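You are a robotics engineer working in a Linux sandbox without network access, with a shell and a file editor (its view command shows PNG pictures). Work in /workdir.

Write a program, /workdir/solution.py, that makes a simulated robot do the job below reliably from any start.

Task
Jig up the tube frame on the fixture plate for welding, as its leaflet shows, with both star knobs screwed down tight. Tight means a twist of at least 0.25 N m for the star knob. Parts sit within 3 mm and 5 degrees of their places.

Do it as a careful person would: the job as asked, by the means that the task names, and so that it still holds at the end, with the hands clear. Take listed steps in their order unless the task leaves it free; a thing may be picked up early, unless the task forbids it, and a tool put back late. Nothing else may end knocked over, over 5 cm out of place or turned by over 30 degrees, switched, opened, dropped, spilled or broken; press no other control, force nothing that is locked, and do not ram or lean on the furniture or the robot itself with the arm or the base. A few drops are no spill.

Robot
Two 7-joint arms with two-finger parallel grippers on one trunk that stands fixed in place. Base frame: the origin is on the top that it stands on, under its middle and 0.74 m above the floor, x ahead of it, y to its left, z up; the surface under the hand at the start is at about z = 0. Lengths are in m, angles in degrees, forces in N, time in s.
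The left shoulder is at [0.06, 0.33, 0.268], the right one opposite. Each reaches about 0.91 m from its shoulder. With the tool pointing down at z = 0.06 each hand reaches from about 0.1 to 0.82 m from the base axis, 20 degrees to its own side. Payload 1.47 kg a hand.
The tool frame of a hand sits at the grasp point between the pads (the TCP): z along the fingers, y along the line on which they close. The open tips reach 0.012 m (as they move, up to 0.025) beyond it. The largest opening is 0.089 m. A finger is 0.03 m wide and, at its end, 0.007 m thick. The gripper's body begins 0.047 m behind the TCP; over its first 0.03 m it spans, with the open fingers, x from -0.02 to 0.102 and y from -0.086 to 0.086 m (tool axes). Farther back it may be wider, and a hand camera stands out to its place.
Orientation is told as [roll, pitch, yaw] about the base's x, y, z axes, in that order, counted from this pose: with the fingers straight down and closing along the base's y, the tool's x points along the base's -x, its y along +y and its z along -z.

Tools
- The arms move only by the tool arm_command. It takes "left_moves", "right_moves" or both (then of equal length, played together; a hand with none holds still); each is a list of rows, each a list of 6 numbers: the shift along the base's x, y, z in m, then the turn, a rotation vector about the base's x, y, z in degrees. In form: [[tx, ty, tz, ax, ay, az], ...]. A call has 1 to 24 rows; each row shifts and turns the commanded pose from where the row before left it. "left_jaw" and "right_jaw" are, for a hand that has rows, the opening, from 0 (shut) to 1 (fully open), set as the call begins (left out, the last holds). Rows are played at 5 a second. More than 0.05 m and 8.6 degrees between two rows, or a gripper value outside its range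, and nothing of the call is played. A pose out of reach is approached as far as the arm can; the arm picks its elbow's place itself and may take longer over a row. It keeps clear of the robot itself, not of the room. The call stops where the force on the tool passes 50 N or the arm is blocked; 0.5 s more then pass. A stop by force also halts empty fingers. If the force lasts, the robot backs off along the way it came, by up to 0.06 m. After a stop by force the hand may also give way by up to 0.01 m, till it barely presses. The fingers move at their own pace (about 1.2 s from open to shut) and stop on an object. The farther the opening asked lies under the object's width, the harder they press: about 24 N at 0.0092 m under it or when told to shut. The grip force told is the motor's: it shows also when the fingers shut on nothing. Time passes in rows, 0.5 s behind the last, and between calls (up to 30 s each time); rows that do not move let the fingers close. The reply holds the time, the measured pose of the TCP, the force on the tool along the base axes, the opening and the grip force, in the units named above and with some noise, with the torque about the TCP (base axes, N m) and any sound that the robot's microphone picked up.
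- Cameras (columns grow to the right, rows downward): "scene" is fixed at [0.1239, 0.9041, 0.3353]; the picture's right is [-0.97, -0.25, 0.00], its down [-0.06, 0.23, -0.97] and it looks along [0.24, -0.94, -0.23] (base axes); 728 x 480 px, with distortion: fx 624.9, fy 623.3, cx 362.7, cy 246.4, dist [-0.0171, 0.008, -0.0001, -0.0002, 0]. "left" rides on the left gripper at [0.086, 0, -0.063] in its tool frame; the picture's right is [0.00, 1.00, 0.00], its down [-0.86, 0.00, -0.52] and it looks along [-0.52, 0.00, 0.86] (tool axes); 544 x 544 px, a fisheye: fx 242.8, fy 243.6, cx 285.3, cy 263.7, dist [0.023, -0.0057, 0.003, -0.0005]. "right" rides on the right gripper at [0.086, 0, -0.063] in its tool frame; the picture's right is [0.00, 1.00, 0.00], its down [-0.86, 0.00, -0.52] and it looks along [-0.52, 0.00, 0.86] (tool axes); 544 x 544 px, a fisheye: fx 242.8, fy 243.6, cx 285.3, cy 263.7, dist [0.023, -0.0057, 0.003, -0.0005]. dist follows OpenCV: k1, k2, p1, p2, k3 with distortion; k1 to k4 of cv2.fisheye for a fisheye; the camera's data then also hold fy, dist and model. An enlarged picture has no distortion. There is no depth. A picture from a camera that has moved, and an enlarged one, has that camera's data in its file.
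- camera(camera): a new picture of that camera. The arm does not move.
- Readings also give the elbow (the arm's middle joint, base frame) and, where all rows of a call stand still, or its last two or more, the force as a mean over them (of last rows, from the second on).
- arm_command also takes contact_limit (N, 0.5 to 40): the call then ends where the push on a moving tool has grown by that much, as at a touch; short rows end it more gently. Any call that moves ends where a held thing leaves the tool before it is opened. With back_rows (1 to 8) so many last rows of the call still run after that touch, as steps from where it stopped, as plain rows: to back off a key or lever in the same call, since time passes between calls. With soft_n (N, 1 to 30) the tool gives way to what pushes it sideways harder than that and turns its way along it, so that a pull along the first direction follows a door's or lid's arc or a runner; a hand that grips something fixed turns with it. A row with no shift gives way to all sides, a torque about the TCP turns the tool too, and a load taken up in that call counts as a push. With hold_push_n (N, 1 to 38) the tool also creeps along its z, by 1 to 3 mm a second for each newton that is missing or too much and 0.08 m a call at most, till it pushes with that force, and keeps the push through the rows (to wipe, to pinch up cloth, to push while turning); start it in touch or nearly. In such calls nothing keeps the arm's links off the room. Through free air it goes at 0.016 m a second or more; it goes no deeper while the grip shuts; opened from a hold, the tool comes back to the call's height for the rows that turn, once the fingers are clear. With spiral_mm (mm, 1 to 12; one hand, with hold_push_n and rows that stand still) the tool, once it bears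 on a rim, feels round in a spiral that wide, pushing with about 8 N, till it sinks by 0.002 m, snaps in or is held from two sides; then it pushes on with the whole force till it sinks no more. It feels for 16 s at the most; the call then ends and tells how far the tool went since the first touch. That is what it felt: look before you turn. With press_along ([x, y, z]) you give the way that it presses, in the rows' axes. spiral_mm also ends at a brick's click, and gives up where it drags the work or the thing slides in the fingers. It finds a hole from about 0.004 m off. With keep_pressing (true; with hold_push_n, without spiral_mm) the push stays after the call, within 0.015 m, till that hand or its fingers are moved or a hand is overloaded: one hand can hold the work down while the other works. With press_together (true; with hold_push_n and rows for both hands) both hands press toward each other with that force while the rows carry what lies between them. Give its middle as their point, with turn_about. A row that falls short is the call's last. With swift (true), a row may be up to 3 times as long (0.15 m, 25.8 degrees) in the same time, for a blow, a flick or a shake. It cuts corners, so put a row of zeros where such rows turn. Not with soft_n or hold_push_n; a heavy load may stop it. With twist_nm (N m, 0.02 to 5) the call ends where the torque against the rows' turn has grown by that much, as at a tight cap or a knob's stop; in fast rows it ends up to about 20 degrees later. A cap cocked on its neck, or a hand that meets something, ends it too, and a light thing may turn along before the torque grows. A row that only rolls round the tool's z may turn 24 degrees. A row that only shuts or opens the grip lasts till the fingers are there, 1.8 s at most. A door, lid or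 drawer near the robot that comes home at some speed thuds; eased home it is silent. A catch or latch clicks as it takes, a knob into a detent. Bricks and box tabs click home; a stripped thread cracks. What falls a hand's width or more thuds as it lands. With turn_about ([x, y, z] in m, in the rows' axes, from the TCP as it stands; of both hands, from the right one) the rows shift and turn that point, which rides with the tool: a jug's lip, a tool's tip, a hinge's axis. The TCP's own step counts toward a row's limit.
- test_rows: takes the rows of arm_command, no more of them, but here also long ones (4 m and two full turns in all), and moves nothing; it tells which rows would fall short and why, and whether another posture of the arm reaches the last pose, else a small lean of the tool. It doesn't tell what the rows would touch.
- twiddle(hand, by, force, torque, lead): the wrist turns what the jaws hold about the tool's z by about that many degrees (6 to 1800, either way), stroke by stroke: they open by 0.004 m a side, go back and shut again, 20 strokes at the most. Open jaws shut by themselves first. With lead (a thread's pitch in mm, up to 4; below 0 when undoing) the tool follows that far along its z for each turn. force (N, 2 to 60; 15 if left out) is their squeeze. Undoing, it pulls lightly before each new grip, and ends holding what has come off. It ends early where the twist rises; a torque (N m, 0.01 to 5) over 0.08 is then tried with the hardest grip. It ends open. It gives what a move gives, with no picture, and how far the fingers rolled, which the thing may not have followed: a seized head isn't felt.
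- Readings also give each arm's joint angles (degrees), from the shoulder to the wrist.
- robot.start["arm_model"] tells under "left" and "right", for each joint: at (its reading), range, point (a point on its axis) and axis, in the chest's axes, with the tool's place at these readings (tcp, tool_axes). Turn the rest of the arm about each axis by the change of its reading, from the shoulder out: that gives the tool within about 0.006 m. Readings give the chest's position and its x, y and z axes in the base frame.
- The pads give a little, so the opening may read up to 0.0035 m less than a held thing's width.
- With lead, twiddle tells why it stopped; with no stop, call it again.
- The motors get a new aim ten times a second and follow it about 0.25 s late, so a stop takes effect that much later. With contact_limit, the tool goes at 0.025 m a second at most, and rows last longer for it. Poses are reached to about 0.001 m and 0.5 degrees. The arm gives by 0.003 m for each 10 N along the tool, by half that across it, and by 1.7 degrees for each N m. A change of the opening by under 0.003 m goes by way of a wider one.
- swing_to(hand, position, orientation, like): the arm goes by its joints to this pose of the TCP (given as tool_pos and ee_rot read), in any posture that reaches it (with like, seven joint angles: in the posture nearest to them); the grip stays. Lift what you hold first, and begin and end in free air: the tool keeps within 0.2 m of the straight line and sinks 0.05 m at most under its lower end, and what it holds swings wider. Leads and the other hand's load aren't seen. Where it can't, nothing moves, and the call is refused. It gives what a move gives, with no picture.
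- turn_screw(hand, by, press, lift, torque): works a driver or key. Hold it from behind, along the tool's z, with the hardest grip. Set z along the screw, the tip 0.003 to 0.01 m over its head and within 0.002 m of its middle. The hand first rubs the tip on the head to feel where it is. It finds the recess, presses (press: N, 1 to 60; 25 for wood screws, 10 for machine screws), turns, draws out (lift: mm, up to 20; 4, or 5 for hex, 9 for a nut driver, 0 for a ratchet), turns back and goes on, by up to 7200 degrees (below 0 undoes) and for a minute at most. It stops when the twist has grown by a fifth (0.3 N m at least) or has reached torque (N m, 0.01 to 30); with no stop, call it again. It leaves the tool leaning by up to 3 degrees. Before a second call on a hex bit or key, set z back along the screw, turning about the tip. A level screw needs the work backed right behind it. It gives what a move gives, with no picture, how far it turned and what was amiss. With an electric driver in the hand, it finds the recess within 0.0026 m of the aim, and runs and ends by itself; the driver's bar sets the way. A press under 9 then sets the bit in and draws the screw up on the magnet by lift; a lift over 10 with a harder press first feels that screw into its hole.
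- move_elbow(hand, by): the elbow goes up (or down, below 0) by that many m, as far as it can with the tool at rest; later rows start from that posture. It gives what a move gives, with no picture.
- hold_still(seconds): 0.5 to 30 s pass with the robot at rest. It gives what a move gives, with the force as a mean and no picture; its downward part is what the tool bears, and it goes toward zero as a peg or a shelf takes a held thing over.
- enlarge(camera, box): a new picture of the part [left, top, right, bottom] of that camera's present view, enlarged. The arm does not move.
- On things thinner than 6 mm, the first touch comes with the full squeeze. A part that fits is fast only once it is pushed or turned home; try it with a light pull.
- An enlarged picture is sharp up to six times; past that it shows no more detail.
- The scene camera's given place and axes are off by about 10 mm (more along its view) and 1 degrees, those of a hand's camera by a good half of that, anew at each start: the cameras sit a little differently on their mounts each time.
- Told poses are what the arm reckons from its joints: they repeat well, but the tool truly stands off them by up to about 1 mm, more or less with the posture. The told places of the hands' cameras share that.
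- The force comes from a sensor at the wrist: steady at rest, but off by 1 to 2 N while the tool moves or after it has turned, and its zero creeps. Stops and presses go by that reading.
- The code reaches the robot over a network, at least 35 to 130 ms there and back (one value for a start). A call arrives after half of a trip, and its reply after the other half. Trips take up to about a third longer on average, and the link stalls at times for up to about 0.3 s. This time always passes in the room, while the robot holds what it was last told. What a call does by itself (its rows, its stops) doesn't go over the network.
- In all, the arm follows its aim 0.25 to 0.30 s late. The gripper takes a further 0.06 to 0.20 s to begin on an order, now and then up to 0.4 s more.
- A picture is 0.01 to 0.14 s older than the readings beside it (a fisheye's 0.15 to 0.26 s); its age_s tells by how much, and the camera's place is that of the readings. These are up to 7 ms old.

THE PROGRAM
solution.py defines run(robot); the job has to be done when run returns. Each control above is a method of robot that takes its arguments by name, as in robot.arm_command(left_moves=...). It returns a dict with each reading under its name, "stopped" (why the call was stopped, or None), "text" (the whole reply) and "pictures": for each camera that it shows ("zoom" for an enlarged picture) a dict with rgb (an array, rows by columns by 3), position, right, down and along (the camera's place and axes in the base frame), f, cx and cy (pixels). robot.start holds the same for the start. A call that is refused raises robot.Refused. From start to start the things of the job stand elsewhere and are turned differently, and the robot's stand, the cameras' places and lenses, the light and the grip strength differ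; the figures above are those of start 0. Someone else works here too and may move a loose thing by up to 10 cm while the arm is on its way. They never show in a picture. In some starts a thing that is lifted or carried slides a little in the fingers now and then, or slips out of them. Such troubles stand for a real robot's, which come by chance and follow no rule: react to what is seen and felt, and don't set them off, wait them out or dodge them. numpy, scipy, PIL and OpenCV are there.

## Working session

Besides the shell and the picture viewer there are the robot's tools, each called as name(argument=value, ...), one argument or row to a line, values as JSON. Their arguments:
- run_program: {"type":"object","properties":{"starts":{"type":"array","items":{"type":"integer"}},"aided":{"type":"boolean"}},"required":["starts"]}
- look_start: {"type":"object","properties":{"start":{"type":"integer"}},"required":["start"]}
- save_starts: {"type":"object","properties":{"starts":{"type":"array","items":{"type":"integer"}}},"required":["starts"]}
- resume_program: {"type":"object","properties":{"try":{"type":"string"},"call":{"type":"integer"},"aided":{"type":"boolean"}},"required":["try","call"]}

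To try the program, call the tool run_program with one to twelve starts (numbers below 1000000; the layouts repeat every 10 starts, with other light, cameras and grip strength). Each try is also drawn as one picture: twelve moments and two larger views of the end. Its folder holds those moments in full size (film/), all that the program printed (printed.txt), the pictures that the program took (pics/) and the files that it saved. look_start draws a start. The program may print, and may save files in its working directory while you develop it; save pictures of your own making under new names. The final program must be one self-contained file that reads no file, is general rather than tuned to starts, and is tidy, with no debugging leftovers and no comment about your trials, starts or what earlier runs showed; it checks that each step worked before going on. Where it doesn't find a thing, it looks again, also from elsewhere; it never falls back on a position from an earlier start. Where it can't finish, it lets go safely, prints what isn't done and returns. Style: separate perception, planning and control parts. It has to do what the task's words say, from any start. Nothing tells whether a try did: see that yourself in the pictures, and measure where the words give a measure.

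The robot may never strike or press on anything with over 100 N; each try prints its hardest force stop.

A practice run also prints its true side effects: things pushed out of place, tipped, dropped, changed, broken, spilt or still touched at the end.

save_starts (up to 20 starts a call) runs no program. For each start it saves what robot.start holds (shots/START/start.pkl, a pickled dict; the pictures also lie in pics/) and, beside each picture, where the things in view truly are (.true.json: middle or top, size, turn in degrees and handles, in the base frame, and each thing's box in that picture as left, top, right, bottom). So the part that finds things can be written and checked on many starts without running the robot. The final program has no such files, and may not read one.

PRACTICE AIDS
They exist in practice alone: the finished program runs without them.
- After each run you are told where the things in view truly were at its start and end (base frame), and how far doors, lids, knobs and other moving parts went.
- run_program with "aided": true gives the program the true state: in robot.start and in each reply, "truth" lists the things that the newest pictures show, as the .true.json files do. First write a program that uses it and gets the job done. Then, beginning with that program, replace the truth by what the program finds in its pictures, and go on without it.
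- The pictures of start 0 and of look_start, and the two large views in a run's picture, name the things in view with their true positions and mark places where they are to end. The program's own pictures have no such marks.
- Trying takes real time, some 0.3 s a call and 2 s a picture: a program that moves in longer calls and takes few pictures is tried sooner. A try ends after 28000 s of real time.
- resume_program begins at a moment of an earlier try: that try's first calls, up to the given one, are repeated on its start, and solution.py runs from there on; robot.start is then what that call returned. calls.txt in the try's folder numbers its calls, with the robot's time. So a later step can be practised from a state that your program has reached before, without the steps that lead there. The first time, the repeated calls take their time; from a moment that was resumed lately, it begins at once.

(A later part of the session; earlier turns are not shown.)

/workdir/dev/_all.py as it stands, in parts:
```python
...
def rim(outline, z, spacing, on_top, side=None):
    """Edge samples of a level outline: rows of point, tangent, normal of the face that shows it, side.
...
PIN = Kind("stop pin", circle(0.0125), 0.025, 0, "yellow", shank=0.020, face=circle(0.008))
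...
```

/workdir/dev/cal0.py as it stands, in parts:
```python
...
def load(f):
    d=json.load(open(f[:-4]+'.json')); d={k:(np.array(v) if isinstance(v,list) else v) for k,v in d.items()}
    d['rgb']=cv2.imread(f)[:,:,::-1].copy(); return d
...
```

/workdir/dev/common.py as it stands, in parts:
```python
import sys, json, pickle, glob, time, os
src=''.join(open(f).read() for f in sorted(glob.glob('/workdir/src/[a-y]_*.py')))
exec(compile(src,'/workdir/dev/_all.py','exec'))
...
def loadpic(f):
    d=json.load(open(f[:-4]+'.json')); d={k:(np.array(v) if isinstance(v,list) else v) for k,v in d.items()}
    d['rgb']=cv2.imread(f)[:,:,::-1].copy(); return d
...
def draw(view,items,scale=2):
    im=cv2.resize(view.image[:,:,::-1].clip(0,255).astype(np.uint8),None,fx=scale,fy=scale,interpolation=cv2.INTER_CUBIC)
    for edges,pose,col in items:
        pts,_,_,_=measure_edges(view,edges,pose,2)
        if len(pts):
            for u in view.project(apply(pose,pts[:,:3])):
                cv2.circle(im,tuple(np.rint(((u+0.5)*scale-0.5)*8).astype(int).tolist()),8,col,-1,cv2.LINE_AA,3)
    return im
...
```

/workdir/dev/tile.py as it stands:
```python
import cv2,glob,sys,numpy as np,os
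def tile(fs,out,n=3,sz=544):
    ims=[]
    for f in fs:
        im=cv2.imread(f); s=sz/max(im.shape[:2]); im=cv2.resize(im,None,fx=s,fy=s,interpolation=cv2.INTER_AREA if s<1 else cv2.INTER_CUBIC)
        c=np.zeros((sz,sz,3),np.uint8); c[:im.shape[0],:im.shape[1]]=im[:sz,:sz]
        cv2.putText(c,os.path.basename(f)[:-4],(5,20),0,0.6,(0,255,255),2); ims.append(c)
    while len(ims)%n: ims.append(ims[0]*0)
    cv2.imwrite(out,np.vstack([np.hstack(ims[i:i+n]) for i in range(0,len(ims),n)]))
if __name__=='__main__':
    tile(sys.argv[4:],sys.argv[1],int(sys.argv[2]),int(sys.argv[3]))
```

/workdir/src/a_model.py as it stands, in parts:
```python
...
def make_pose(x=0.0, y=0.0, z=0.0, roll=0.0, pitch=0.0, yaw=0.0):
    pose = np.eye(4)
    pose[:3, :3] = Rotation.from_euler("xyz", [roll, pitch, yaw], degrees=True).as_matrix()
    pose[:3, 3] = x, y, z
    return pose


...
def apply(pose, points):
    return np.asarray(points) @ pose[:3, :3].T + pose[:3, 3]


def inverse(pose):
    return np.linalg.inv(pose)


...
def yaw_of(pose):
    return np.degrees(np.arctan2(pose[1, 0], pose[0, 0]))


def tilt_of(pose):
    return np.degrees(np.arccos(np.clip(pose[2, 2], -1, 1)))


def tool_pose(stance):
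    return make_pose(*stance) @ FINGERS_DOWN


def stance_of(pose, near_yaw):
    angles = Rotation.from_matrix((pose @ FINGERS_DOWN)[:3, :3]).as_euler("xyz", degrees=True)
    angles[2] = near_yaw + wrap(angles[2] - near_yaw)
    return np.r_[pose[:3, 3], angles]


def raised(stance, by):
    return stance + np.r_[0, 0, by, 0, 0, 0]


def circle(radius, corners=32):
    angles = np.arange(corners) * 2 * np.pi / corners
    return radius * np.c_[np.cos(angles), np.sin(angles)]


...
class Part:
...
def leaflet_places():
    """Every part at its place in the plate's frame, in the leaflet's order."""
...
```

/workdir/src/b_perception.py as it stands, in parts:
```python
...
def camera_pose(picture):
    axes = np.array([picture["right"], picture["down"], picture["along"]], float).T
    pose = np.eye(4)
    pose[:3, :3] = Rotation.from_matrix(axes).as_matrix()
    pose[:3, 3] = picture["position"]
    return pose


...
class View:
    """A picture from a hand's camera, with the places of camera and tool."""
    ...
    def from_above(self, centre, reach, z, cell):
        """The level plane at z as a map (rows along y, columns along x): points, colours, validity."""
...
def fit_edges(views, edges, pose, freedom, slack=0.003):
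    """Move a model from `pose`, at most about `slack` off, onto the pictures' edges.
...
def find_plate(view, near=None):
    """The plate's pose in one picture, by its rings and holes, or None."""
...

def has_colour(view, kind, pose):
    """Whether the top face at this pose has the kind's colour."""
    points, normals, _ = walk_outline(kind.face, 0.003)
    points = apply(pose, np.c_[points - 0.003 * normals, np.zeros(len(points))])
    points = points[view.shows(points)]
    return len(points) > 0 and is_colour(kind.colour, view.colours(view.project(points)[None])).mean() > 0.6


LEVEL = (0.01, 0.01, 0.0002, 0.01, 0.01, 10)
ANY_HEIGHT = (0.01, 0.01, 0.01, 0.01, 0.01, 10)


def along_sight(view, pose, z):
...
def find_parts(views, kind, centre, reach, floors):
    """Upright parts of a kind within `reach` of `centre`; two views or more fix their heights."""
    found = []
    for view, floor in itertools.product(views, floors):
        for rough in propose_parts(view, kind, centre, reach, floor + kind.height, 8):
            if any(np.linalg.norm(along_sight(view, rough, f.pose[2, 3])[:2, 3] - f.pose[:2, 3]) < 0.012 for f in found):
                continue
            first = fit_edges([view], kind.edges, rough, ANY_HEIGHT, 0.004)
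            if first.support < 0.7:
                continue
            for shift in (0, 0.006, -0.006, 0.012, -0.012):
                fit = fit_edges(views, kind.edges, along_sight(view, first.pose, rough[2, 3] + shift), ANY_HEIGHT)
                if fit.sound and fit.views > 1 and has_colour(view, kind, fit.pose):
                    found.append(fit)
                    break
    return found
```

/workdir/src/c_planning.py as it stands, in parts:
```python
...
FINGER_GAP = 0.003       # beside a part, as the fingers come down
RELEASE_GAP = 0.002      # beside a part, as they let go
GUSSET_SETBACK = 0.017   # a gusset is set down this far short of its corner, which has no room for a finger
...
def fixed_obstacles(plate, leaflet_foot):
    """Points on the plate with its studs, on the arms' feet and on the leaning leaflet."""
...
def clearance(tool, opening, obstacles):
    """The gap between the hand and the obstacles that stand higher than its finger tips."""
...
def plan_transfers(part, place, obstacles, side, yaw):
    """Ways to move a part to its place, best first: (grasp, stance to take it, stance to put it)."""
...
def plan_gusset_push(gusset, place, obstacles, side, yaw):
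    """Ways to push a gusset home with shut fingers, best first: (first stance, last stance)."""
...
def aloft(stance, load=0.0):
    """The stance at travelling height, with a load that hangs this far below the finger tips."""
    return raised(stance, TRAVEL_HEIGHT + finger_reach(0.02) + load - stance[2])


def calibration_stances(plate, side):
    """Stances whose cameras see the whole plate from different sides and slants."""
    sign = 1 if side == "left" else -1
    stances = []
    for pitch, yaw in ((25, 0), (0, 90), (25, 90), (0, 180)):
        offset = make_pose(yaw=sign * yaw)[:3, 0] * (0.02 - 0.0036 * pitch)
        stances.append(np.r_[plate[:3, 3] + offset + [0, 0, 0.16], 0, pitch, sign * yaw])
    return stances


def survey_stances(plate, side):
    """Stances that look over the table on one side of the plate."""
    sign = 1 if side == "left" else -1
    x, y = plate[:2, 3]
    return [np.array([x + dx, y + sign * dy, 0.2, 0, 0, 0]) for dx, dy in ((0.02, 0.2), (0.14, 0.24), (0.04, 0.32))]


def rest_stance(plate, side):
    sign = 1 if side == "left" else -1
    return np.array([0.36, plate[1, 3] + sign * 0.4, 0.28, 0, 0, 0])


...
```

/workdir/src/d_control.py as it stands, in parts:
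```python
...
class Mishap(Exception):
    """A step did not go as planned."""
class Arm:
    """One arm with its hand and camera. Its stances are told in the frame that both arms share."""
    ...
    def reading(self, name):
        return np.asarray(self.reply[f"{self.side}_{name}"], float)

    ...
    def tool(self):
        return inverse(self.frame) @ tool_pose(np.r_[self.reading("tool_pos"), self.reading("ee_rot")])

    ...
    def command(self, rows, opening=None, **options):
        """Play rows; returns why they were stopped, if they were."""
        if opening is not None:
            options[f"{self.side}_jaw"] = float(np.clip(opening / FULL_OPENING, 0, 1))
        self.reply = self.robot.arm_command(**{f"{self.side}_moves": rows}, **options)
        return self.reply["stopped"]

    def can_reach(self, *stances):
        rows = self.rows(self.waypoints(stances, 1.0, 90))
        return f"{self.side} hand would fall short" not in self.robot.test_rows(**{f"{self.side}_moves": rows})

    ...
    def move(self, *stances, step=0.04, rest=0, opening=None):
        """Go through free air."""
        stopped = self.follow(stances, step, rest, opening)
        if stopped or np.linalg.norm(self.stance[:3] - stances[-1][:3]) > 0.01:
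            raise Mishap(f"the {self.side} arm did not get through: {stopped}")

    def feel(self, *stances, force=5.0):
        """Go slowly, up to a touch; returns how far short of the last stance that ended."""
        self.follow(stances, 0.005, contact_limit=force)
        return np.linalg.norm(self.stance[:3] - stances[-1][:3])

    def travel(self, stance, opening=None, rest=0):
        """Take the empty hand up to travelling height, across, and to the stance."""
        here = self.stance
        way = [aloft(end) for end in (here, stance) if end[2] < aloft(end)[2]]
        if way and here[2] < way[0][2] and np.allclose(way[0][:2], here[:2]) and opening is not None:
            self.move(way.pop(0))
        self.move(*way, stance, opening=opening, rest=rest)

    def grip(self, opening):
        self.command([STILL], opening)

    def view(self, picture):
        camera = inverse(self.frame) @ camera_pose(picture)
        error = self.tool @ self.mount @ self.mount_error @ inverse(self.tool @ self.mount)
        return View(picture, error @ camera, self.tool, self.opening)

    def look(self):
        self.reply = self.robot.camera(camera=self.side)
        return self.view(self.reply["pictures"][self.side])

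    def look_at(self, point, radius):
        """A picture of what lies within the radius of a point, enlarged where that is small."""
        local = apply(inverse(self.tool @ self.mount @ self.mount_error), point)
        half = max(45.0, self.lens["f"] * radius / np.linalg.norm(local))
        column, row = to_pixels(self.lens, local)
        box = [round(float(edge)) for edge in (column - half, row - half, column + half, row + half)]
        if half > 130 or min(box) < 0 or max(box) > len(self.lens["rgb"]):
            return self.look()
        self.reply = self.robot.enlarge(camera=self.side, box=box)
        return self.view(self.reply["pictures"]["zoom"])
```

```bash
cd /workdir && python3 - <<'EOF'
s=open('src/d_control.py').read()
s=s.replace('''        camera = inverse(self.frame) @ camera_pose(picture)
        error = self.tool @ self.mount @ self.mount_error @ inverse(self.tool @ self.mount)
        return View(picture, error @ camera, self.tool, self.opening)
''','''        return View(picture, inverse(self.frame) @ camera_pose(picture) @ self.mount_error, self.tool, self.opening)
''')
s=s.replace('''        here = self.stance
        way = [aloft(end) for end in (here, stance) if end[2] < aloft(end)[2]]
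        if way and here[2] < way[0][2] and np.allclose(way[0][:2], here[:2]) and opening is not None:
            self.move(way.pop(0))
        self.move(*way, stance, opening=opening, rest=rest)
''','''        self.move(*route(self.stance, stance), opening=opening, rest=rest)
''')
open('src/d_control.py','w').write(s)
s=open('src/c_planning.py').read()
s=s.replace("(0.02 - 0.0036 * pitch)","(0.045 - 0.0015 * pitch)")
s=s.replace('''def calibration_stances''','''def route(start, end):
    """The way of an empty hand: up to travelling height, across, and down."""
    return [aloft(stance) for stance in (start, end) if stance[2] < aloft(stance)[2] - 0.003] + [end]


def carrying_route(kind, take, put):
    """The way of a loaded hand; it turns over the plate, where a long part has room to swing."""
    start, end = (aloft(stance, kind.length - kind.grip_depth) for stance in (take, put))
    return [start, np.r_[(start[:3] + end[:3]) / 2, start[3:]], end, raised(put, kind.entry + 0.012)]


def calibration_stances''')
open('src/c_planning.py','w').write(s)
s=open('src/b_perception.py').read()
s=s.replace('''def has_colour''','''def find_leaflet_foot(views, plate):
    """The x at which white paper begins beyond the plate."""
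    feet = []
    for view in views:
        points, colours, valid = view.from_above(plate[:2, 3] + [0.25, 0], 0.3, 0.0, 0.004)
        paper = valid & (colours.min(2) > 130) & (colours.min(2) > 0.75 * colours.max(2))
        paper = cv2.morphologyEx(np.uint8(paper), cv2.MORPH_OPEN, np.ones((25, 2))) > 0
        beyond = points[paper & (points[..., 0] > plate[0, 3] + 0.15), 0]
        feet += [beyond.min()] if len(beyond) else []
    return np.median(feet) if feet else plate[0, 3] + 0.2


def has_colour''')
s=s.replace('''ANY_HEIGHT = (0.01, 0.01, 0.01, 0.01, 0.01, 10)
''','''ANY_HEIGHT = (0.01, 0.01, 0.01, 0.01, 0.01, 10)
IN_HAND = (0.004, 0.001, 0.002, 0.3, 2, 0.5)
''')
s=s.replace('''    return found
''','''    return found


def distinct(parts_and_fits):
    """Of findings that share a spot, keep the best."""
    kept = []
    for part, _ in sorted(parts_and_fits, key=lambda pair: -pair[1].support - pair[1].weakest):
        if not any(np.linalg.norm(other.cloud - part.pose[:3, 3], axis=1).min() < 0.004 for other in kept):
            kept.append(part)
    return kept
''') if 'def distinct' not in s else s
open('src/b_perception.py','w').write(s)
EOF
tail -c 600 src/b_perception.py
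cat > src/e_job.py <<'EOF'


# ======================================================================================
# The job
# ======================================================================================

RACK_FLOORS = {PIN: 0.026, GUSSET: 0.012, WASHER: 0.012}


class Job:
    def __init__(self, robot):
        self.robot = robot
        self.arms = {side: Arm(robot, side) for side in ("left", "right")}
        self.busy = None
        self.plate = None
        self.fixed = None
        self.loose = []
        self.placed = []

    # ---- getting ready

    def use(self, side):
        """The arm on that side, with the other one out of its way."""
        if side != self.busy:
            other = "left" if side == "right" else "right"
            self.arms[other].travel(rest_stance(self.plate, other))
            self.busy = side
        return self.arms[side]

    def prepare(self):
        left = self.arms["left"]
        self.plate = find_plate(left.view(self.robot.start["pictures"]["left"]))
        views = self.calibrate("left", True)
        self.fixed = fixed_obstacles(self.plate, find_leaflet_foot(views, self.plate))
        log("leaflet", find_leaflet_foot(views, self.plate))
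        self.survey("left", KINDS)
        self.calibrate("right", False)
        self.survey("right", KINDS)

    def calibrate(self, side, leading):
        arm, views, plates = self.use(side), [], []
        for stance in calibration_stances(self.plate, side):
            arm.travel(stance, rest=3)
            view = arm.look()
            plate = find_plate(view, self.plate)
            if plate is not None:
                views.append(view)
                plates.append(plate)
        arm.mount_error, plate, miss = calibrate(views, plates)
        log("calibrated", side, P(arm.mount_error), P(plate), miss, len(views))
        if leading:
            self.plate = plate
        arm.frame = plate @ inverse(self.plate)
        for view in views:
            view.camera = inverse(arm.frame) @ view.camera @ arm.mount_error
        return views

    def survey(self, side, kinds):
        arm, views = self.use(side), []
        stances = survey_stances(self.plate, side)
        for stance in stances:
            arm.travel(stance, opening=FULL_OPENING, rest=3)
            views.append(arm.look())
        centre = stances[1][:2] - [0.11, 0]
        found = [(Part(kind, fit.pose), fit) for kind in kinds
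                 for fit in find_parts(views, kind, centre, 0.27, [RACK_FLOORS.get(kind, 0.0)])]
        for part, fit in found:
            log("  found", part.kind.name, F(fit))
        for part in distinct(found):
            if not any(np.linalg.norm(part.pose[:3, 3] - known.pose[:3, 3]) < 0.01 for known in self.loose):
                self.loose.append(part)

    # ---- moving one part

    def obstacles(self, but):
        return np.vstack([self.fixed] + [part.cloud for part in self.loose + self.placed if part is not but])

    def plan(self, arm, part, place):
        kind, refused = part.kind, set()
        for grasp, take, put in plan_transfers(part, place, self.obstacles(part), arm.side, arm.stance[5]):
            if take.tobytes() in refused:
                continue
            way = route(arm.stance, take)
            if arm.can_reach(*way, *carrying_route(kind, take, put), put):
                log("plan", kind.name, S(take), S(put), "clear",
                    [round(1e3 * clearance(tool_pose(s), kind.width + 2 * g, self.obstacles(part)), 1)
                     for s, g in ((take, FINGER_GAP), (put, RELEASE_GAP))], len(refused))
                return grasp, take, put
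            if not arm.can_reach(*way):
                refused.add(take.tobytes())
        raise Mishap(f"the {kind.name} is out of reach")

    def take(self, arm, part, grasp, take):
        kind = part.kind
        arm.travel(raised(take, kind.grip_depth + 0.035), opening=kind.width + 2 * FINGER_GAP, rest=3)
        expected = tool_pose(take) @ inverse(grasp)
        view = arm.look_at(expected[:3, 3], kind.radius + 0.015)
        fit = fit_edges([view], kind.edges, expected, (0.01, 0.01, 0.001, 0.01, 0.01, 10))
        log("  before grasp", P(expected), F(fit))
        if not fit.sound:
            self.loose.remove(part)
            raise Mishap(f"the {kind.name} is not where it was")
        part.pose = fit.pose
        take = stance_of(fit.pose @ grasp, take[5])
        arm.move(raised(take, kind.grip_depth + 0.008))
        short = arm.feel(raised(take, kind.grip_depth + 0.004), take)
        log("  down", S(arm.stance - take), arm.reply["stopped"], arm.reading("contact_force"))
        if short > 0.003:
            raise Mishap(f"the fingers met something on their way to the {kind.name}")
        arm.grip(0)
        log("  grip", arm.opening, arm.reading("finger_force"), arm.reading("contact_force"))
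        if abs(arm.opening - kind.width + 0.001) > 0.004:
            raise Mishap(f"the fingers missed the {kind.name}")
        self.loose.remove(part)

    def aim(self, arm, kind, grasp, put):
        """Look at the part in the hand; returns the stance that puts it where `put` was meant to."""
        expected = arm.tool @ inverse(grasp)
        view = arm.look_at(apply(expected, [0, 0, -kind.length / 2]), kind.radius + 0.018)
        fit = fit_edges([view], kind.edges, expected, IN_HAND)
        log("  in hand", P(inverse(expected) @ fit.pose), F(fit)[3])
        wide = view if view.lens.get("model") else arm.look()
        local = fit_edges([wide], PLATE_EDGES, self.plate, (0.001, 0.001, 0.001, 0.01, 0.01, 0.2), 0.001)
        log("  local plate", P(inverse(self.plate) @ local.pose), F(local)[3])
        return stance_of(tool_pose(put) @ inverse(grasp) @ inverse(fit.pose) @ arm.tool, put[5])

    def lower(self, arm, kind, goal):
        arm.move(raised(goal, kind.entry + 0.005))
        log("  leg 1", S(arm.stance - raised(goal, kind.entry + 0.005)))
        arm.feel(raised(goal, kind.entry + 0.002), raised(goal, -0.001))
        log("  lowered", S(arm.stance - goal), arm.reply["stopped"], arm.reading("contact_force"))
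        if arm.stance[2] - goal[2] > 0.002 and kind is not KNOB:
            raise Mishap(f"the {kind.name} did not go down into its place")

    def release(self, arm, kind):
        arm.grip(kind.width + 2 * RELEASE_GAP)
        arm.move(raised(arm.stance, 0.055), step=0.015, rest=3)

    def inspect(self, arm, place):
        view = arm.look_at(place.pose[:3, 3], place.kind.radius + 0.015)
        fit = fit_edges([view], place.kind.edges, place.pose, (0.003, 0.003, 0.001, 0.01, 0.01, 3))
        log("  inspect", P(inverse(place.pose) @ fit.pose), F(fit)[3])
        return fit.pose

    def push_gusset(self, arm, gusset, place):
        for first, last in plan_gusset_push(gusset, place, self.obstacles(gusset), arm.side, arm.stance[5]):
            if arm.can_reach(first, last):
                break
        log("  push", S(first), clearance(tool_pose(first), 0, self.obstacles(gusset)))
        arm.grip(0)
        arm.move(raised(first, 0.055), raised(first, 0.015))
        arm.feel(raised(first, 0.011), first)
        log("  behind", S(arm.stance - first), arm.reply["stopped"], arm.reading("contact_force"))
        short = arm.feel(last, force=4)
        log("  pushed", short, arm.reply["stopped"], arm.reading("contact_force"))
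        back = arm.stance + 0.2 * (first - last)
        arm.move(back, raised(back, 0.06), step=0.015, rest=3)

    def fit(self, place):
        kind = place.kind
        part = min((part for part in self.loose if part.kind is kind),
                   key=lambda part: np.linalg.norm(part.pose[:2, 3] - self.plate[:2, 3]))
        arm = self.use("left" if part.pose[1, 3] > self.plate[1, 3] else "right")
        first = Part(kind, place.pose @ make_pose(y=-GUSSET_SETBACK)) if kind is GUSSET else place
        grasp, take, put = self.plan(arm, part, first)
        self.take(arm, part, grasp, take)
        way = carrying_route(kind, arm.stance, put)
        arm.move(raised(arm.stance, kind.shank + 0.005), step=0.01)
        arm.move(*way, step=0.03, rest=3)
        goal = self.aim(arm, kind, grasp, put)
        self.lower(arm, kind, goal)
        if kind is KNOB:
            raise SystemExit
        self.release(arm, kind)
        seen = self.inspect(arm, first)
        if kind is GUSSET:
            self.push_gusset(arm, Part(kind, seen), place)
            seen = self.inspect(arm, place)
        self.placed.append(Part(kind, seen))

    def places(self):
        return [Part(place.kind, self.plate @ place.pose) for place in leaflet_places()]
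EOF
cat > src/z_dev.py <<'EOF'


import base64, pickle, time, traceback
STATE = None
LOG = open("log.txt", "a")
def log(*a):
    print(ROBOT.n, round(ROBOT.t), *a, file=LOG, flush=True)
def P(pose):
    return np.round(pose[:3,3]*1e3,2).tolist(), round(float(yaw_of(pose)),2), round(float(tilt_of(pose)),2)
def F(ft): return (*P(ft.pose),'sup %.2f weak %.2f sides %.2f views %d'%(ft.support,ft.weakest,ft.sides,ft.views))
def S(s): return np.round(np.r_[s[:3]*1e3,s[3:]],1).tolist()
class Counting:
    def __init__(s, robot):
        s.robot, s.start, s.Refused, s.n, s.t = robot, robot.start, robot.Refused, 0, 0
    def __getattr__(s, name):
        def call(**k):
            s.n += 1
            r = getattr(s.robot, name)(**k)
            s.t = r.get("t", s.t)
            if "sound" in r["text"] or "heard" in r["text"] or name == "twiddle": log("TEXT", name, [l for l in r["text"].split("\n") if not l.startswith(("left_", "right_", "chest", "t:", "truth"))])
            return r
        return call
def dump(job, k):
    st = dict(k=k, n=ROBOT.n, busy=job.busy, plate=job.plate, foot=job.fixed[-1, 0] - 0.5 * job.fixed[-1, 2],
              loose=[(p.kind.name, p.pose) for p in job.loose], placed=[(p.kind.name, p.pose) for p in job.placed],
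              arms={s: (a.frame, a.yaw, a.mount, a.mount_error, {x: y for x, y in a.lens.items() if x != "rgb"}) for s, a in job.arms.items()})
    pickle.dump(st, open(f"state_{k:02d}.pkl", "wb"))
def restore(robot):
    st = pickle.loads(base64.b64decode(STATE))
    job = Job.__new__(Job); by = {k.name: k for k in KINDS}
    job.robot, job.busy, job.plate, job.fixed = robot, st["busy"], st["plate"], fixed_obstacles(st["plate"], st["foot"])
    job.loose, job.placed = ([Part(by[n], p) for n, p in st[x]] for x in ("loose", "placed"))
    job.arms = {}; robot.n = st["n"]
    for s, v in st["arms"].items():
        a = job.arms[s] = Arm.__new__(Arm)
        a.robot, a.side, a.reply = robot, s, robot.start
        a.frame, a.yaw, a.mount, a.mount_error, a.lens = v; a.lens["rgb"] = np.zeros((544, 544, 3))
    return job, st["k"]
def run(robot):
    global ROBOT
    ROBOT = robot = Counting(robot)
    try:
        if STATE: job, k0 = restore(robot)
        else:
            job, k0 = Job(robot), 0
            job.prepare()
        for k, place in list(enumerate(job.places()))[k0:]:
            dump(job, k); log("STEP", k, place.kind.name)
            job.fit(place)
    except (Exception, SystemExit):
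        log(traceback.format_exc())
EOF
cat > dev/build.py <<'EOF'
import sys,glob,base64,pickle
src=''.join(open(f).read() for f in sorted(glob.glob('/workdir/src/[a-y]_*.py')))
if 'final' not in sys.argv:
    dev=open('/workdir/src/z_dev.py').read()
    if len(sys.argv)>1:
        b=open(sys.argv[1],'rb').read(); dev=dev.replace('STATE = None','STATE = %r'%base64.b64encode(b).decode()); print('resume at call',pickle.loads(b)['n'])
    src+=dev
    for f in sys.argv[2:]: src+=open(f).read()
compile(src,'solution.py','exec'); open('/workdir/solution.py','w').write(src)
EOF
python3 dev/build.py; grep -h -i "sound\|heard" -r runs/*/printed.txt | head -3; python3 -m pyflakes solution.py 2>&1 | head
```

```text
iews, kind.edges, along_sight(view, first.pose, rough[2, 3] + shift), ANY_HEIGHT)
                if fit.sound and fit.views > 1 and has_colour(view, kind, fit.pose):
                    found.append(fit)
                    break
    return found


def distinct(parts_and_fits):
    """Of findings that share a spot, keep the best."""
    kept = []
    for part, _ in sorted(parts_and_fits, key=lambda pair: -pair[1].support - pair[1].weakest):
        if not any(np.linalg.norm(other.cloud - part.pose[:3, 3], axis=1).min() < 0.004 for other in kept):
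            kept.append(part)
    return kept
python3.13: No module named pyflakes
```

run_program(
  starts=[0],
  aided=true,
)

```text
start 0: the program ran to its end; ended at 5 s after 3 calls; force stops 0; side effects: none; picture: runs/008_start0/film.png
truly, at the start (base frame, m): stop pin middle [0.227, -0.19, 0.029], turned -90.0 degrees; stop pin middle [0.227, -0.242, 0.029], turned -90.0 degrees; stop pin middle [0.227, -0.294, 0.029], turned -90.0 degrees; stop pin middle [0.279, -0.19, 0.029], turned -90.0 degrees; stop pin middle [0.279, -0.242, 0.029], turned -90.0 degrees; stop pin middle [0.279, -0.294, 0.029], turned -90.0 degrees; long tube middle [0.309, 0.207, 0.01], turned 7.0 degrees; short tube middle [0.27, 0.313, 0.01], turned 0.0 degrees; corner gusset middle [0.373, -0.202, 0.016], turned -90.0 degrees; clamp bar middle [0.441, -0.27, 0.006], turned -1.0 degrees; clamp washer middle [0.334, -0.21, 0.014], turned -90.0 degrees; long tube middle [0.304, 0.26, 0.01], turned -1.0 degrees; short tube middle [0.292, 0.354, 0.01], turned 0.0 degrees; corner gusset middle [0.373, -0.282, 0.016], turned -90.0 degrees; clamp bar middle [0.498, -0.279, 0.006], turned 8.0 degrees; clamp washer middle [0.334, -0.266, 0.014], turned -92.0 degrees
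truly, at the end (base frame, m): stop pin middle [0.227, -0.19, 0.029], turned -90.0 degrees; stop pin middle [0.227, -0.242, 0.029], turned -90.0 degrees; stop pin middle [0.227, -0.294, 0.029], turned -90.0 degrees; stop pin middle [0.279, -0.19, 0.029], turned -90.0 degrees; stop pin middle [0.279, -0.242, 0.029], turned -90.0 degrees; stop pin middle [0.279, -0.294, 0.029], turned -90.0 degrees; long tube middle [0.309, 0.207, 0.01], turned 7.0 degrees; short tube middle [0.27, 0.313, 0.01], turned 0.0 degrees; corner gusset middle [0.373, -0.202, 0.016], turned -90.0 degrees; clamp bar middle [0.441, -0.27, 0.006], turned -1.0 degrees; clamp washer middle [0.334, -0.21, 0.014], turned -90.0 degrees; long tube middle [0.304, 0.26, 0.01], turned -1.0 degrees; short tube middle [0.292, 0.354, 0.01], turned 0.0 degrees; corner gusset middle [0.373, -0.282, 0.016], turned -90.0 degrees; clamp bar middle [0.498, -0.279, 0.006], turned 8.0 degrees; clamp washer middle [0.334, -0.266, 0.014], turned -92.0 degrees
```

```bash
cd /workdir && ls runs/008_start0; cat runs/008_start0/log.txt | cut -c1-250; cat runs/008_start0/calls.txt
```

```text
calls.txt
film
film.png
log.txt
pics
printed.txt
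solution.py
3 4 Traceback (most recent call last):
  File "solution.py", line 1032, in run
    job.prepare()
    ~~~~~~~~~~~^^
  File "solution.py", line 837, in prepare
    views = self.calibrate("left", True)
  File "solution.py", line 848, in calibrate
    view = arm.look()
  File "solution.py", line 793, in look
    return self.view(self.reply["pictures"][self.side])
           ~~~~~~~~~^^^^^^^^^^^^^^^^^^^^^^^^^^^^^^^^^^^
  File "solution.py", line 789, in view
    return View(picture, inverse(self.frame) @ camera_pose(picture) @ self.mount_error, self.tool, self.opening)
                                                                                        ^^^^^^^^^
  File "solution.py", line 722, in tool
    return inverse(self.frame) @ tool_pose(np.r_[self.reading("tool_pos"), self.reading("ee_rot")])
                                                 ~~~~~~~~~~~~^^^^^^^^^^^^
  File "solution.py", line 718, in reading
    return np.asarray(self.reply[f"{self.side}_{name}"], float)
                      ~~~~~~~~~~^^^^^^^^^^^^^^^^^^^^^^^
KeyError: 'left_tool_pos'

1 2.1 s arm_command
2 4.5 s arm_command
3 4.5 s camera
```

```bash
cd /workdir && python3 - <<'EOF'
s=open('src/d_control.py').read()
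s=s.replace('''        self.reply = self.robot.camera(camera=self.side)
        return self.view(self.reply["pictures"][self.side])''','''        return self.view(self.robot.camera(camera=self.side)["pictures"][self.side])''')
s=s.replace('''        self.reply = self.robot.enlarge(camera=self.side, box=box)
        return self.view(self.reply["pictures"]["zoom"])''','''        return self.view(self.robot.enlarge(camera=self.side, box=box)["pictures"]["zoom"])''')
open('src/d_control.py','w').write(s)
EOF
python3 dev/build.py
```

```text
(no output)
```

run_program(
  starts=[0],
  aided=true,
)

```text
start 0: the program ran to its end; ended at 86 s after 44 calls; force stops 0; side effects: fj pin3 is still touched; picture: runs/009_start0/film.png
truly, at the start (base frame, m): stop pin middle [0.227, -0.19, 0.029], turned -90.0 degrees; stop pin middle [0.227, -0.242, 0.029], turned -90.0 degrees; stop pin middle [0.227, -0.294, 0.029], turned -90.0 degrees; stop pin middle [0.279, -0.19, 0.029], turned -90.0 degrees; stop pin middle [0.279, -0.242, 0.029], turned -90.0 degrees; stop pin middle [0.279, -0.294, 0.029], turned -90.0 degrees; long tube middle [0.309, 0.207, 0.01], turned 7.0 degrees; short tube middle [0.27, 0.313, 0.01], turned 0.0 degrees; corner gusset middle [0.373, -0.202, 0.016], turned -90.0 degrees; clamp bar middle [0.441, -0.27, 0.006], turned -1.0 degrees; clamp washer middle [0.334, -0.21, 0.014], turned -90.0 degrees; long tube middle [0.304, 0.26, 0.01], turned -1.0 degrees; short tube middle [0.292, 0.354, 0.01], turned 0.0 degrees; corner gusset middle [0.373, -0.282, 0.016], turned -90.0 degrees; clamp bar middle [0.498, -0.279, 0.006], turned 8.0 degrees; clamp washer middle [0.334, -0.266, 0.014], turned -92.0 degrees
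truly, at the end (base frame, m): stop pin middle [0.227, -0.19, 0.029], turned -90.0 degrees; stop pin middle [0.227, -0.242, 0.029], turned -90.0 degrees; stop pin middle [0.227, -0.294, 0.029], turned -90.0 degrees; stop pin middle [0.327, 0.14, 0.039], turned -86.0 degrees; stop pin middle [0.279, -0.242, 0.029], turned -90.0 degrees; stop pin middle [0.279, -0.294, 0.029], turned -90.0 degrees; long tube middle [0.309, 0.207, 0.01], turned 7.0 degrees; short tube middle [0.27, 0.313, 0.01], turned 0.0 degrees; corner gusset middle [0.373, -0.202, 0.016], turned -90.0 degrees; clamp bar middle [0.441, -0.27, 0.006], turned -1.0 degrees; clamp washer middle [0.334, -0.21, 0.014], turned -90.0 degrees; long tube middle [0.304, 0.26, 0.01], turned -1.0 degrees; short tube middle [0.292, 0.354, 0.01], turned 0.0 degrees; corner gusset middle [0.373, -0.282, 0.016], turned -90.0 degrees; clamp bar middle [0.498, -0.279, 0.006], turned 8.0 degrees; clamp washer middle [0.334, -0.266, 0.014], turned -92.0 degrees
```

```bash
cd /workdir; cat $(ls -d runs/* | tail -1)/log.txt | cut -c1-220
```

```text
9 14 calibrated left ([-2.66, 4.46, 7.41], -0.04, 0.45) ([326.95, 16.75, 35.0], -0.04, 0.0) 0.13920541844265716 4
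9 14 leaflet 0.5449465271250267
16 25   found long tube ([304.3, 260.79, 21.59], -1.08, 0.0, 'sup 1.00 weak 1.00 sides 1.00 views 3')
16 25   found long tube ([308.89, 208.17, 21.58], 6.5, 0.0, 'sup 0.96 weak 0.86 sides 1.00 views 3')
16 25   found short tube ([269.76, 314.47, 21.8], -0.37, 0.0, 'sup 1.00 weak 1.00 sides 1.00 views 3')
16 25   found short tube ([291.78, 355.13, 22.23], -0.04, 0.0, 'sup 1.00 weak 1.00 sides 1.00 views 3')
16 25   found star knob ([482.61, 325.32, 20.61], 41.28, 0.0, 'sup 0.96 weak 0.92 sides 1.00 views 3')
16 25   found star knob ([483.65, 190.92, 20.68], 37.75, 0.0, 'sup 0.98 weak 0.97 sides 1.00 views 3')
25 53 calibrated right ([3.16, -0.8, 6.71], 0.03, 0.8) ([327.54, 14.86, 34.17], 0.11, 0.0) 0.06292373319866663 4
32 64   found stop pin ([278.39, -188.22, 52.59], -0.02, 0.0, 'sup 0.89 weak 0.70 sides 1.00 views 3')
32 64   found stop pin ([226.42, -240.06, 52.59], 0.03, 0.0, 'sup 0.99 weak 0.94 sides 1.00 views 2')
32 64   found stop pin ([226.52, -188.16, 52.31], 0.04, 0.0, 'sup 0.96 weak 0.88 sides 1.00 views 2')
32 64   found stop pin ([278.29, -240.15, 52.4], -0.02, 0.0, 'sup 0.99 weak 0.96 sides 1.00 views 3')
32 64   found stop pin ([226.42, -292.0, 52.53], 0.03, 0.0, 'sup 0.98 weak 0.92 sides 1.00 views 2')
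32 64   found stop pin ([278.25, -292.15, 52.11], 0.02, 0.0, 'sup 0.99 weak 0.93 sides 1.00 views 3')
32 64   found corner gusset ([372.19, -280.31, 20.5], 90.15, 0.0, 'sup 1.00 weak 0.98 sides 1.00 views 3')
32 64   found corner gusset ([372.25, -200.21, 20.63], 90.05, 0.0, 'sup 0.99 weak 0.96 sides 1.00 views 3')
32 64   found clamp bar ([440.18, -268.43, 12.82], 89.15, 0.0, 'sup 1.00 weak 1.00 sides 1.00 views 3')
32 64   found clamp bar ([496.7, -277.98, 13.0], 97.58, 0.0, 'sup 1.00 weak 1.00 sides 1.00 views 3')
32 64   found clamp washer ([332.83, -264.96, 16.17], 0.06, 0.0, 'sup 0.98 weak 0.95 sides 1.00 views 3')
32 64   found clamp washer ([333.19, -208.05, 16.24], 0.07, 0.0, 'sup 0.96 weak 0.92 sides 1.00 views 3')
32 64 STEP 0 stop pin
33 64 plan stop pin [278.4, -188.2, 57.5, -0.0, -0.0, -0.0] [327.0, 141.8, 64.9, 0.0, 0.0, -0.0] clear [np.float64(10.9), np.float64(20.0)] 0
35 74   before grasp ([278.39, -188.22, 52.59], -0.02, 0.0) ([278.39, -188.02, 52.47], -0.02, 0.0, 'sup 1.00 weak 1.00 sides 1.00 views 1')
37 77   down [-0.5, 0.4, 0.2, -0.1, -0.0, 0.1] None [ 0.2 -0.2  0.2]
38 78   grip 0.0248 23.9 [0.2 0.  0.2]
41 84   in hand ([-0.2, 0.26, -0.28], 0.0, 0.08) sup 0.95 weak 0.75 sides 1.00 views 1
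42 84   local plate ([0.22, 0.23, 0.09], 0.0, 0.0) sup 0.93 weak 0.93 sides 1.00 views 1
43 84   leg 1 [-0.2, -0.1, -0.1, 0.1, -0.1, 0.1]
44 86   lowered [-0.3, 0.5, 2.9, 0.1, -0.1, 0.1] stopped in row 6 (right hand): the force on the tool changed by as much as was asked; the commanded pose now lies on the row's line, as far along as the tool got [-0.6 -0.
44 86 Traceback (most recent call last):
  File "solution.py", line 1033, in run
    job.fit(place)
    ~~~~~~~^^^^^^^
  File "solution.py", line 973, in fit
    self.lower(arm, kind, goal)
    ~~~~~~~~~~^^^^^^^^^^^^^^^^^
  File "solution.py", line 935, in lower
    raise Mishap(f"the {kind.name} did not go down into its place")
<run_path>.Mishap: the stop pin did not go down into its place
```

```bash
cd /workdir && grep lowered runs/009_start0/log.txt; python3 - <<'EOF'
s=open('src/e_job.py').read()
s=s.replace('arm.reply["stopped"], arm.reading("contact_force"))','bool(arm.reply["stopped"]), arm.reading("contact_force"))')
s=s.replace('''        if arm.stance[2] - goal[2] > 0.002 and kind is not KNOB:
''','''        if 0.001 < arm.stance[2] - goal[2] and kind is not KNOB:
            arm.command([STILL] * 8, hold_push_n=12)
            log("  pushed home", S(arm.stance - goal), arm.reply["text"][:600])
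        if arm.stance[2] - goal[2] > 0.002 and kind is not KNOB:
''')
s=s.replace("[round(1e3 * clearance(","[round(1e3 * float(clearance(").replace("self.obstacles(part)), 1)","self.obstacles(part))), 1)")
open('src/e_job.py','w').write(s)
EOF
python3 dev/build.py runs/009_start0/state_00.pkl; sed -n 28,36p runs/009_start0/calls.txt
```

```text
44 86   lowered [-0.3, 0.5, 2.9, 0.1, -0.1, 0.1] stopped in row 6 (right hand): the force on the tool changed by as much as was asked; the commanded pose now lies on the row's line, as far along as the tool got [-0.6 -0.2  0.3]
resume at call 32
28 59.5 s camera
29 61.6 s arm_command
30 61.6 s camera
31 63.6 s arm_command
32 63.7 s camera
33 71.6 s test_rows
34 73.9 s arm_command
35 74.0 s enlarge
36 74.8 s arm_command
```

resume_program(
  try="009_start0",
  call=32,
  aided=true,
)

```text
start 0: the program ran to its end; ended at 81 s after 13 calls; force stops 0; side effects: fj pin3 is still touched; picture: runs/010_start0/film.png
truly, at the start (base frame, m): stop pin middle [0.227, -0.19, 0.029], turned -90.0 degrees; stop pin middle [0.227, -0.242, 0.029], turned -90.0 degrees; stop pin middle [0.227, -0.294, 0.029], turned -90.0 degrees; stop pin middle [0.279, -0.19, 0.029], turned -90.0 degrees; stop pin middle [0.279, -0.242, 0.029], turned -90.0 degrees; stop pin middle [0.279, -0.294, 0.029], turned -90.0 degrees; long tube middle [0.309, 0.207, 0.01], turned 7.0 degrees; short tube middle [0.27, 0.313, 0.01], turned 0.0 degrees; corner gusset middle [0.373, -0.202, 0.016], turned -90.0 degrees; clamp bar middle [0.441, -0.27, 0.006], turned -1.0 degrees; clamp washer middle [0.334, -0.21, 0.014], turned -90.0 degrees; long tube middle [0.304, 0.26, 0.01], turned -1.0 degrees; short tube middle [0.292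, 0.354, 0.01], turned 0.0 degrees; corner gusset middle [0.373, -0.282, 0.016], turned -90.0 degrees; clamp bar middle [0.498, -0.279, 0.006], turned 8.0 degrees; clamp washer middle [0.334, -0.266, 0.014], turned -92.0 degrees
truly, at the end (base frame, m): stop pin middle [0.227, -0.19, 0.029], turned -90.0 degrees; stop pin middle [0.227, -0.242, 0.029], turned -90.0 degrees; stop pin middle [0.227, -0.294, 0.029], turned -90.0 degrees; stop pin middle [0.327, 0.14, 0.039], turned -86.0 degrees; stop pin middle [0.279, -0.242, 0.029], turned -90.0 degrees; stop pin middle [0.279, -0.294, 0.029], turned -90.0 degrees; long tube middle [0.309, 0.207, 0.01], turned 7.0 degrees; short tube middle [0.27, 0.313, 0.01], turned 0.0 degrees; corner gusset middle [0.373, -0.202, 0.016], turned -90.0 degrees; clamp bar middle [0.441, -0.27, 0.006], turned -1.0 degrees; clamp washer middle [0.334, -0.21, 0.014], turned -90.0 degrees; long tube middle [0.304, 0.26, 0.01], turned -1.0 degrees; short tube middle [0.292, 0.354, 0.01], turned 0.0 degrees; corner gusset middle [0.373, -0.282, 0.016], turned -90.0 degrees; clamp bar middle [0.498, -0.279, 0.006], turned 8.0 degrees; clamp washer middle [0.334, -0.266, 0.014], turned -92.0 degrees
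```

```bash
cd /workdir; cat $(ls -d runs/* | tail -1)/log.txt | cut -c1-200
```

```text
32 0 STEP 0 stop pin
33 0 plan stop pin [278.4, -188.2, 57.5, -0.0, -0.0, -0.0] [327.0, 141.8, 64.9, 0.0, 0.0, -0.0] clear [10.9, 20.0] 0
35 66   before grasp ([278.39, -188.22, 52.59], -0.02, 0.0) ([278.38, -187.86, 52.67], -0.02, 0.0, 'sup 1.00 weak 1.00 sides 1.00 views 1')
37 69   down [0.2, 0.3, -0.1, -0.1, -0.0, -0.4] False [ 0.   0.1 -0.2]
38 70   grip 0.0248 23.5 [-0.2  0.  -0.1]
41 76   in hand ([-0.6, 0.17, -0.08], -0.0, 0.04) sup 0.95 weak 0.75 sides 1.00 views 1
42 76   local plate ([0.32, 0.19, 0.52], 0.0, 0.01) sup 0.93 weak 0.93 sides 1.00 views 1
43 77   leg 1 [-0.3, 0.6, -0.2, 0.3, 0.2, 0.1]
44 79   lowered [0.0, 0.0, 3.0, -0.1, -0.4, 0.1] True [-0.3  0.4  0.2]
45 81   pushed home [0.0, 0.1, 3.0, -0.0, -0.3, 0.1] t: 81.1
left_tool_pos: [0.36, 0.417, 0.281]
left_ee_rot: [-0.1, 0.0, -0.2]
left_contact_force: [0.4, 0.4, -0.1]
left_mean force: [0.34, 0.38, -0.11]
left_moment: [-0.05, 0.06, 0.0]
left_opening: 0.0887
left_finger_force: 0.0
left_joint angles: [40.4, -47.2, -40.9, 136.1, -28.8, 84.0, -166.9]
left_elbow: [-0.0609, 0.478, 0.496]
right_tool_pos: [0.3279, 0.1398, 0.0671]
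right_ee_rot: [0.0, -0.3, 0.2]
right_contact_force: [-3.8, -2.6, 10.0]
right_mean force: [-3.69, -3.16, 9.79]
right_moment: [-0.07, 0.05, -0.03]
right_opening: 0.0248
right_finger_force: 24.4
right_joint angles: [100.7, 34.4, -44.
45 81 Traceback (most recent call last):
  File "solution.py", line 1036, in run
    job.fit(place)
    ~~~~~~~^^^^^^^
  File "solution.py", line 976, in fit
    self.lower(arm, kind, goal)
    ~~~~~~~~~~^^^^^^^^^^^^^^^^^
  File "solution.py", line 938, in lower
    raise Mishap(f"the {kind.name} did not go down into its place")
<run_path>.Mishap: the stop pin did not go down into its place
```

```bash
cd /workdir && ls runs/010_start0/film runs/010_start0/pics; python3 dev/tile.py dev/a.png 2 700 $(ls runs/010_start0/film/* | tail -2) runs/010_start0/pics/*zoom.png
```

```text
runs/010_start0/film:
00_0s.png
01_8s.png
02_14s.png
03_25s.png
04_40s.png
05_47s.png
06_53s.png
07_59s.png
08_64s.png
09_76s.png
10_81s.png
11_81s.png

runs/010_start0/pics:
042_right.json
042_right.png
045_zoom.json
045_zoom.png
053_zoom.json
053_zoom.png
054_right.json
054_right.png
```

View /workdir/dev/a.png

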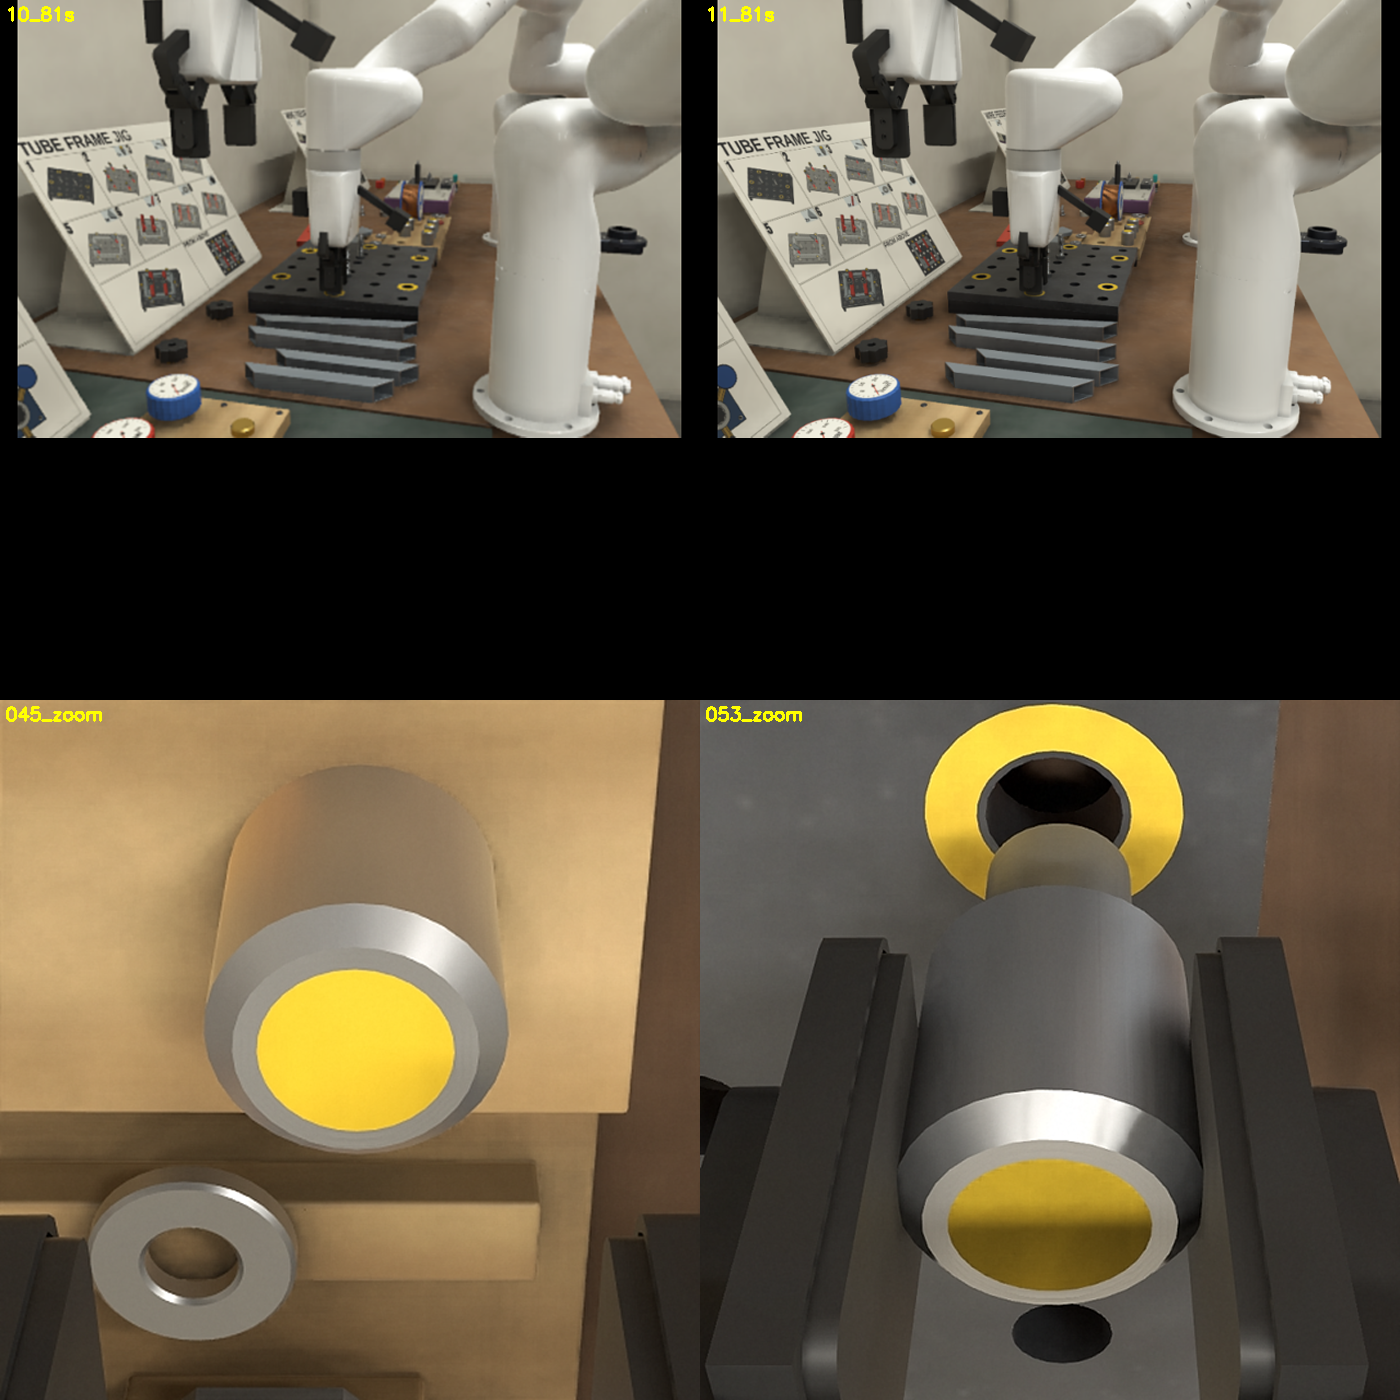

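```bash
cd /workdir && cat > dev/t4.py <<'EOF'
exec(open('/workdir/dev/common.py').read())
st=pickle.load(open('runs/009_start0/state_00.pkl','rb'))
frame,yaw,mount,err,lens=st['arms']['right']
def V(f,op):
    p=loadpic(f); c=inverse(frame)@camera_pose(p); return View(p,c@err,c@inverse(mount),op)
out=[]
for f,op,guess in (('045_zoom',0.031,None),('053_zoom',0.0248,1)):
    v=V(f'runs/010_start0/pics/{f}.png',op)
    pose=make_pose(0.2784,-0.1879,0.0526) if guess is None else make_pose(*(v.tool[:3,3]-[0,0,0.005]))
    ft=fit_edges([v],PIN.edges,pose,(0.003,0.003,0.003,.01,.01,.01)); print(F(ft))
    items=[]
    for r,z,col in ((0.0125,-0.025,(0,255,0)),(0.0125,-0.028,(0,0,255)),(0.0068,-0.045,(0,255,0)),(0.0078,-0.044,(255,0,0)),(0.0125,-0.0025,(0,255,0))):
        items.append((rim(circle(r,48),z,0.001,True,0),ft.pose,col))
    if guess:
        for z,col in ((0,(0,255,0)),(-0.017,(0,0,255)),(-0.02,(255,0,0))): items.append((rim(circle(0.008,48),z,0.001,True,0),st['plate']@make_pose(0,0.125),col))
    out.append(draw(v,items,1.6))
cv2.imwrite('dev/a.png',np.hstack(out))
EOF
python3 dev/t4.py
```

```text
([278.37, -187.86, 52.67], -0.0, 0.0, 'sup 1.00 weak 1.00 sides 1.00 views 1')
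([327.28, 142.68, 91.74], 0.0, 0.0, 'sup 0.96 weak 0.79 sides 1.00 views 1')
```

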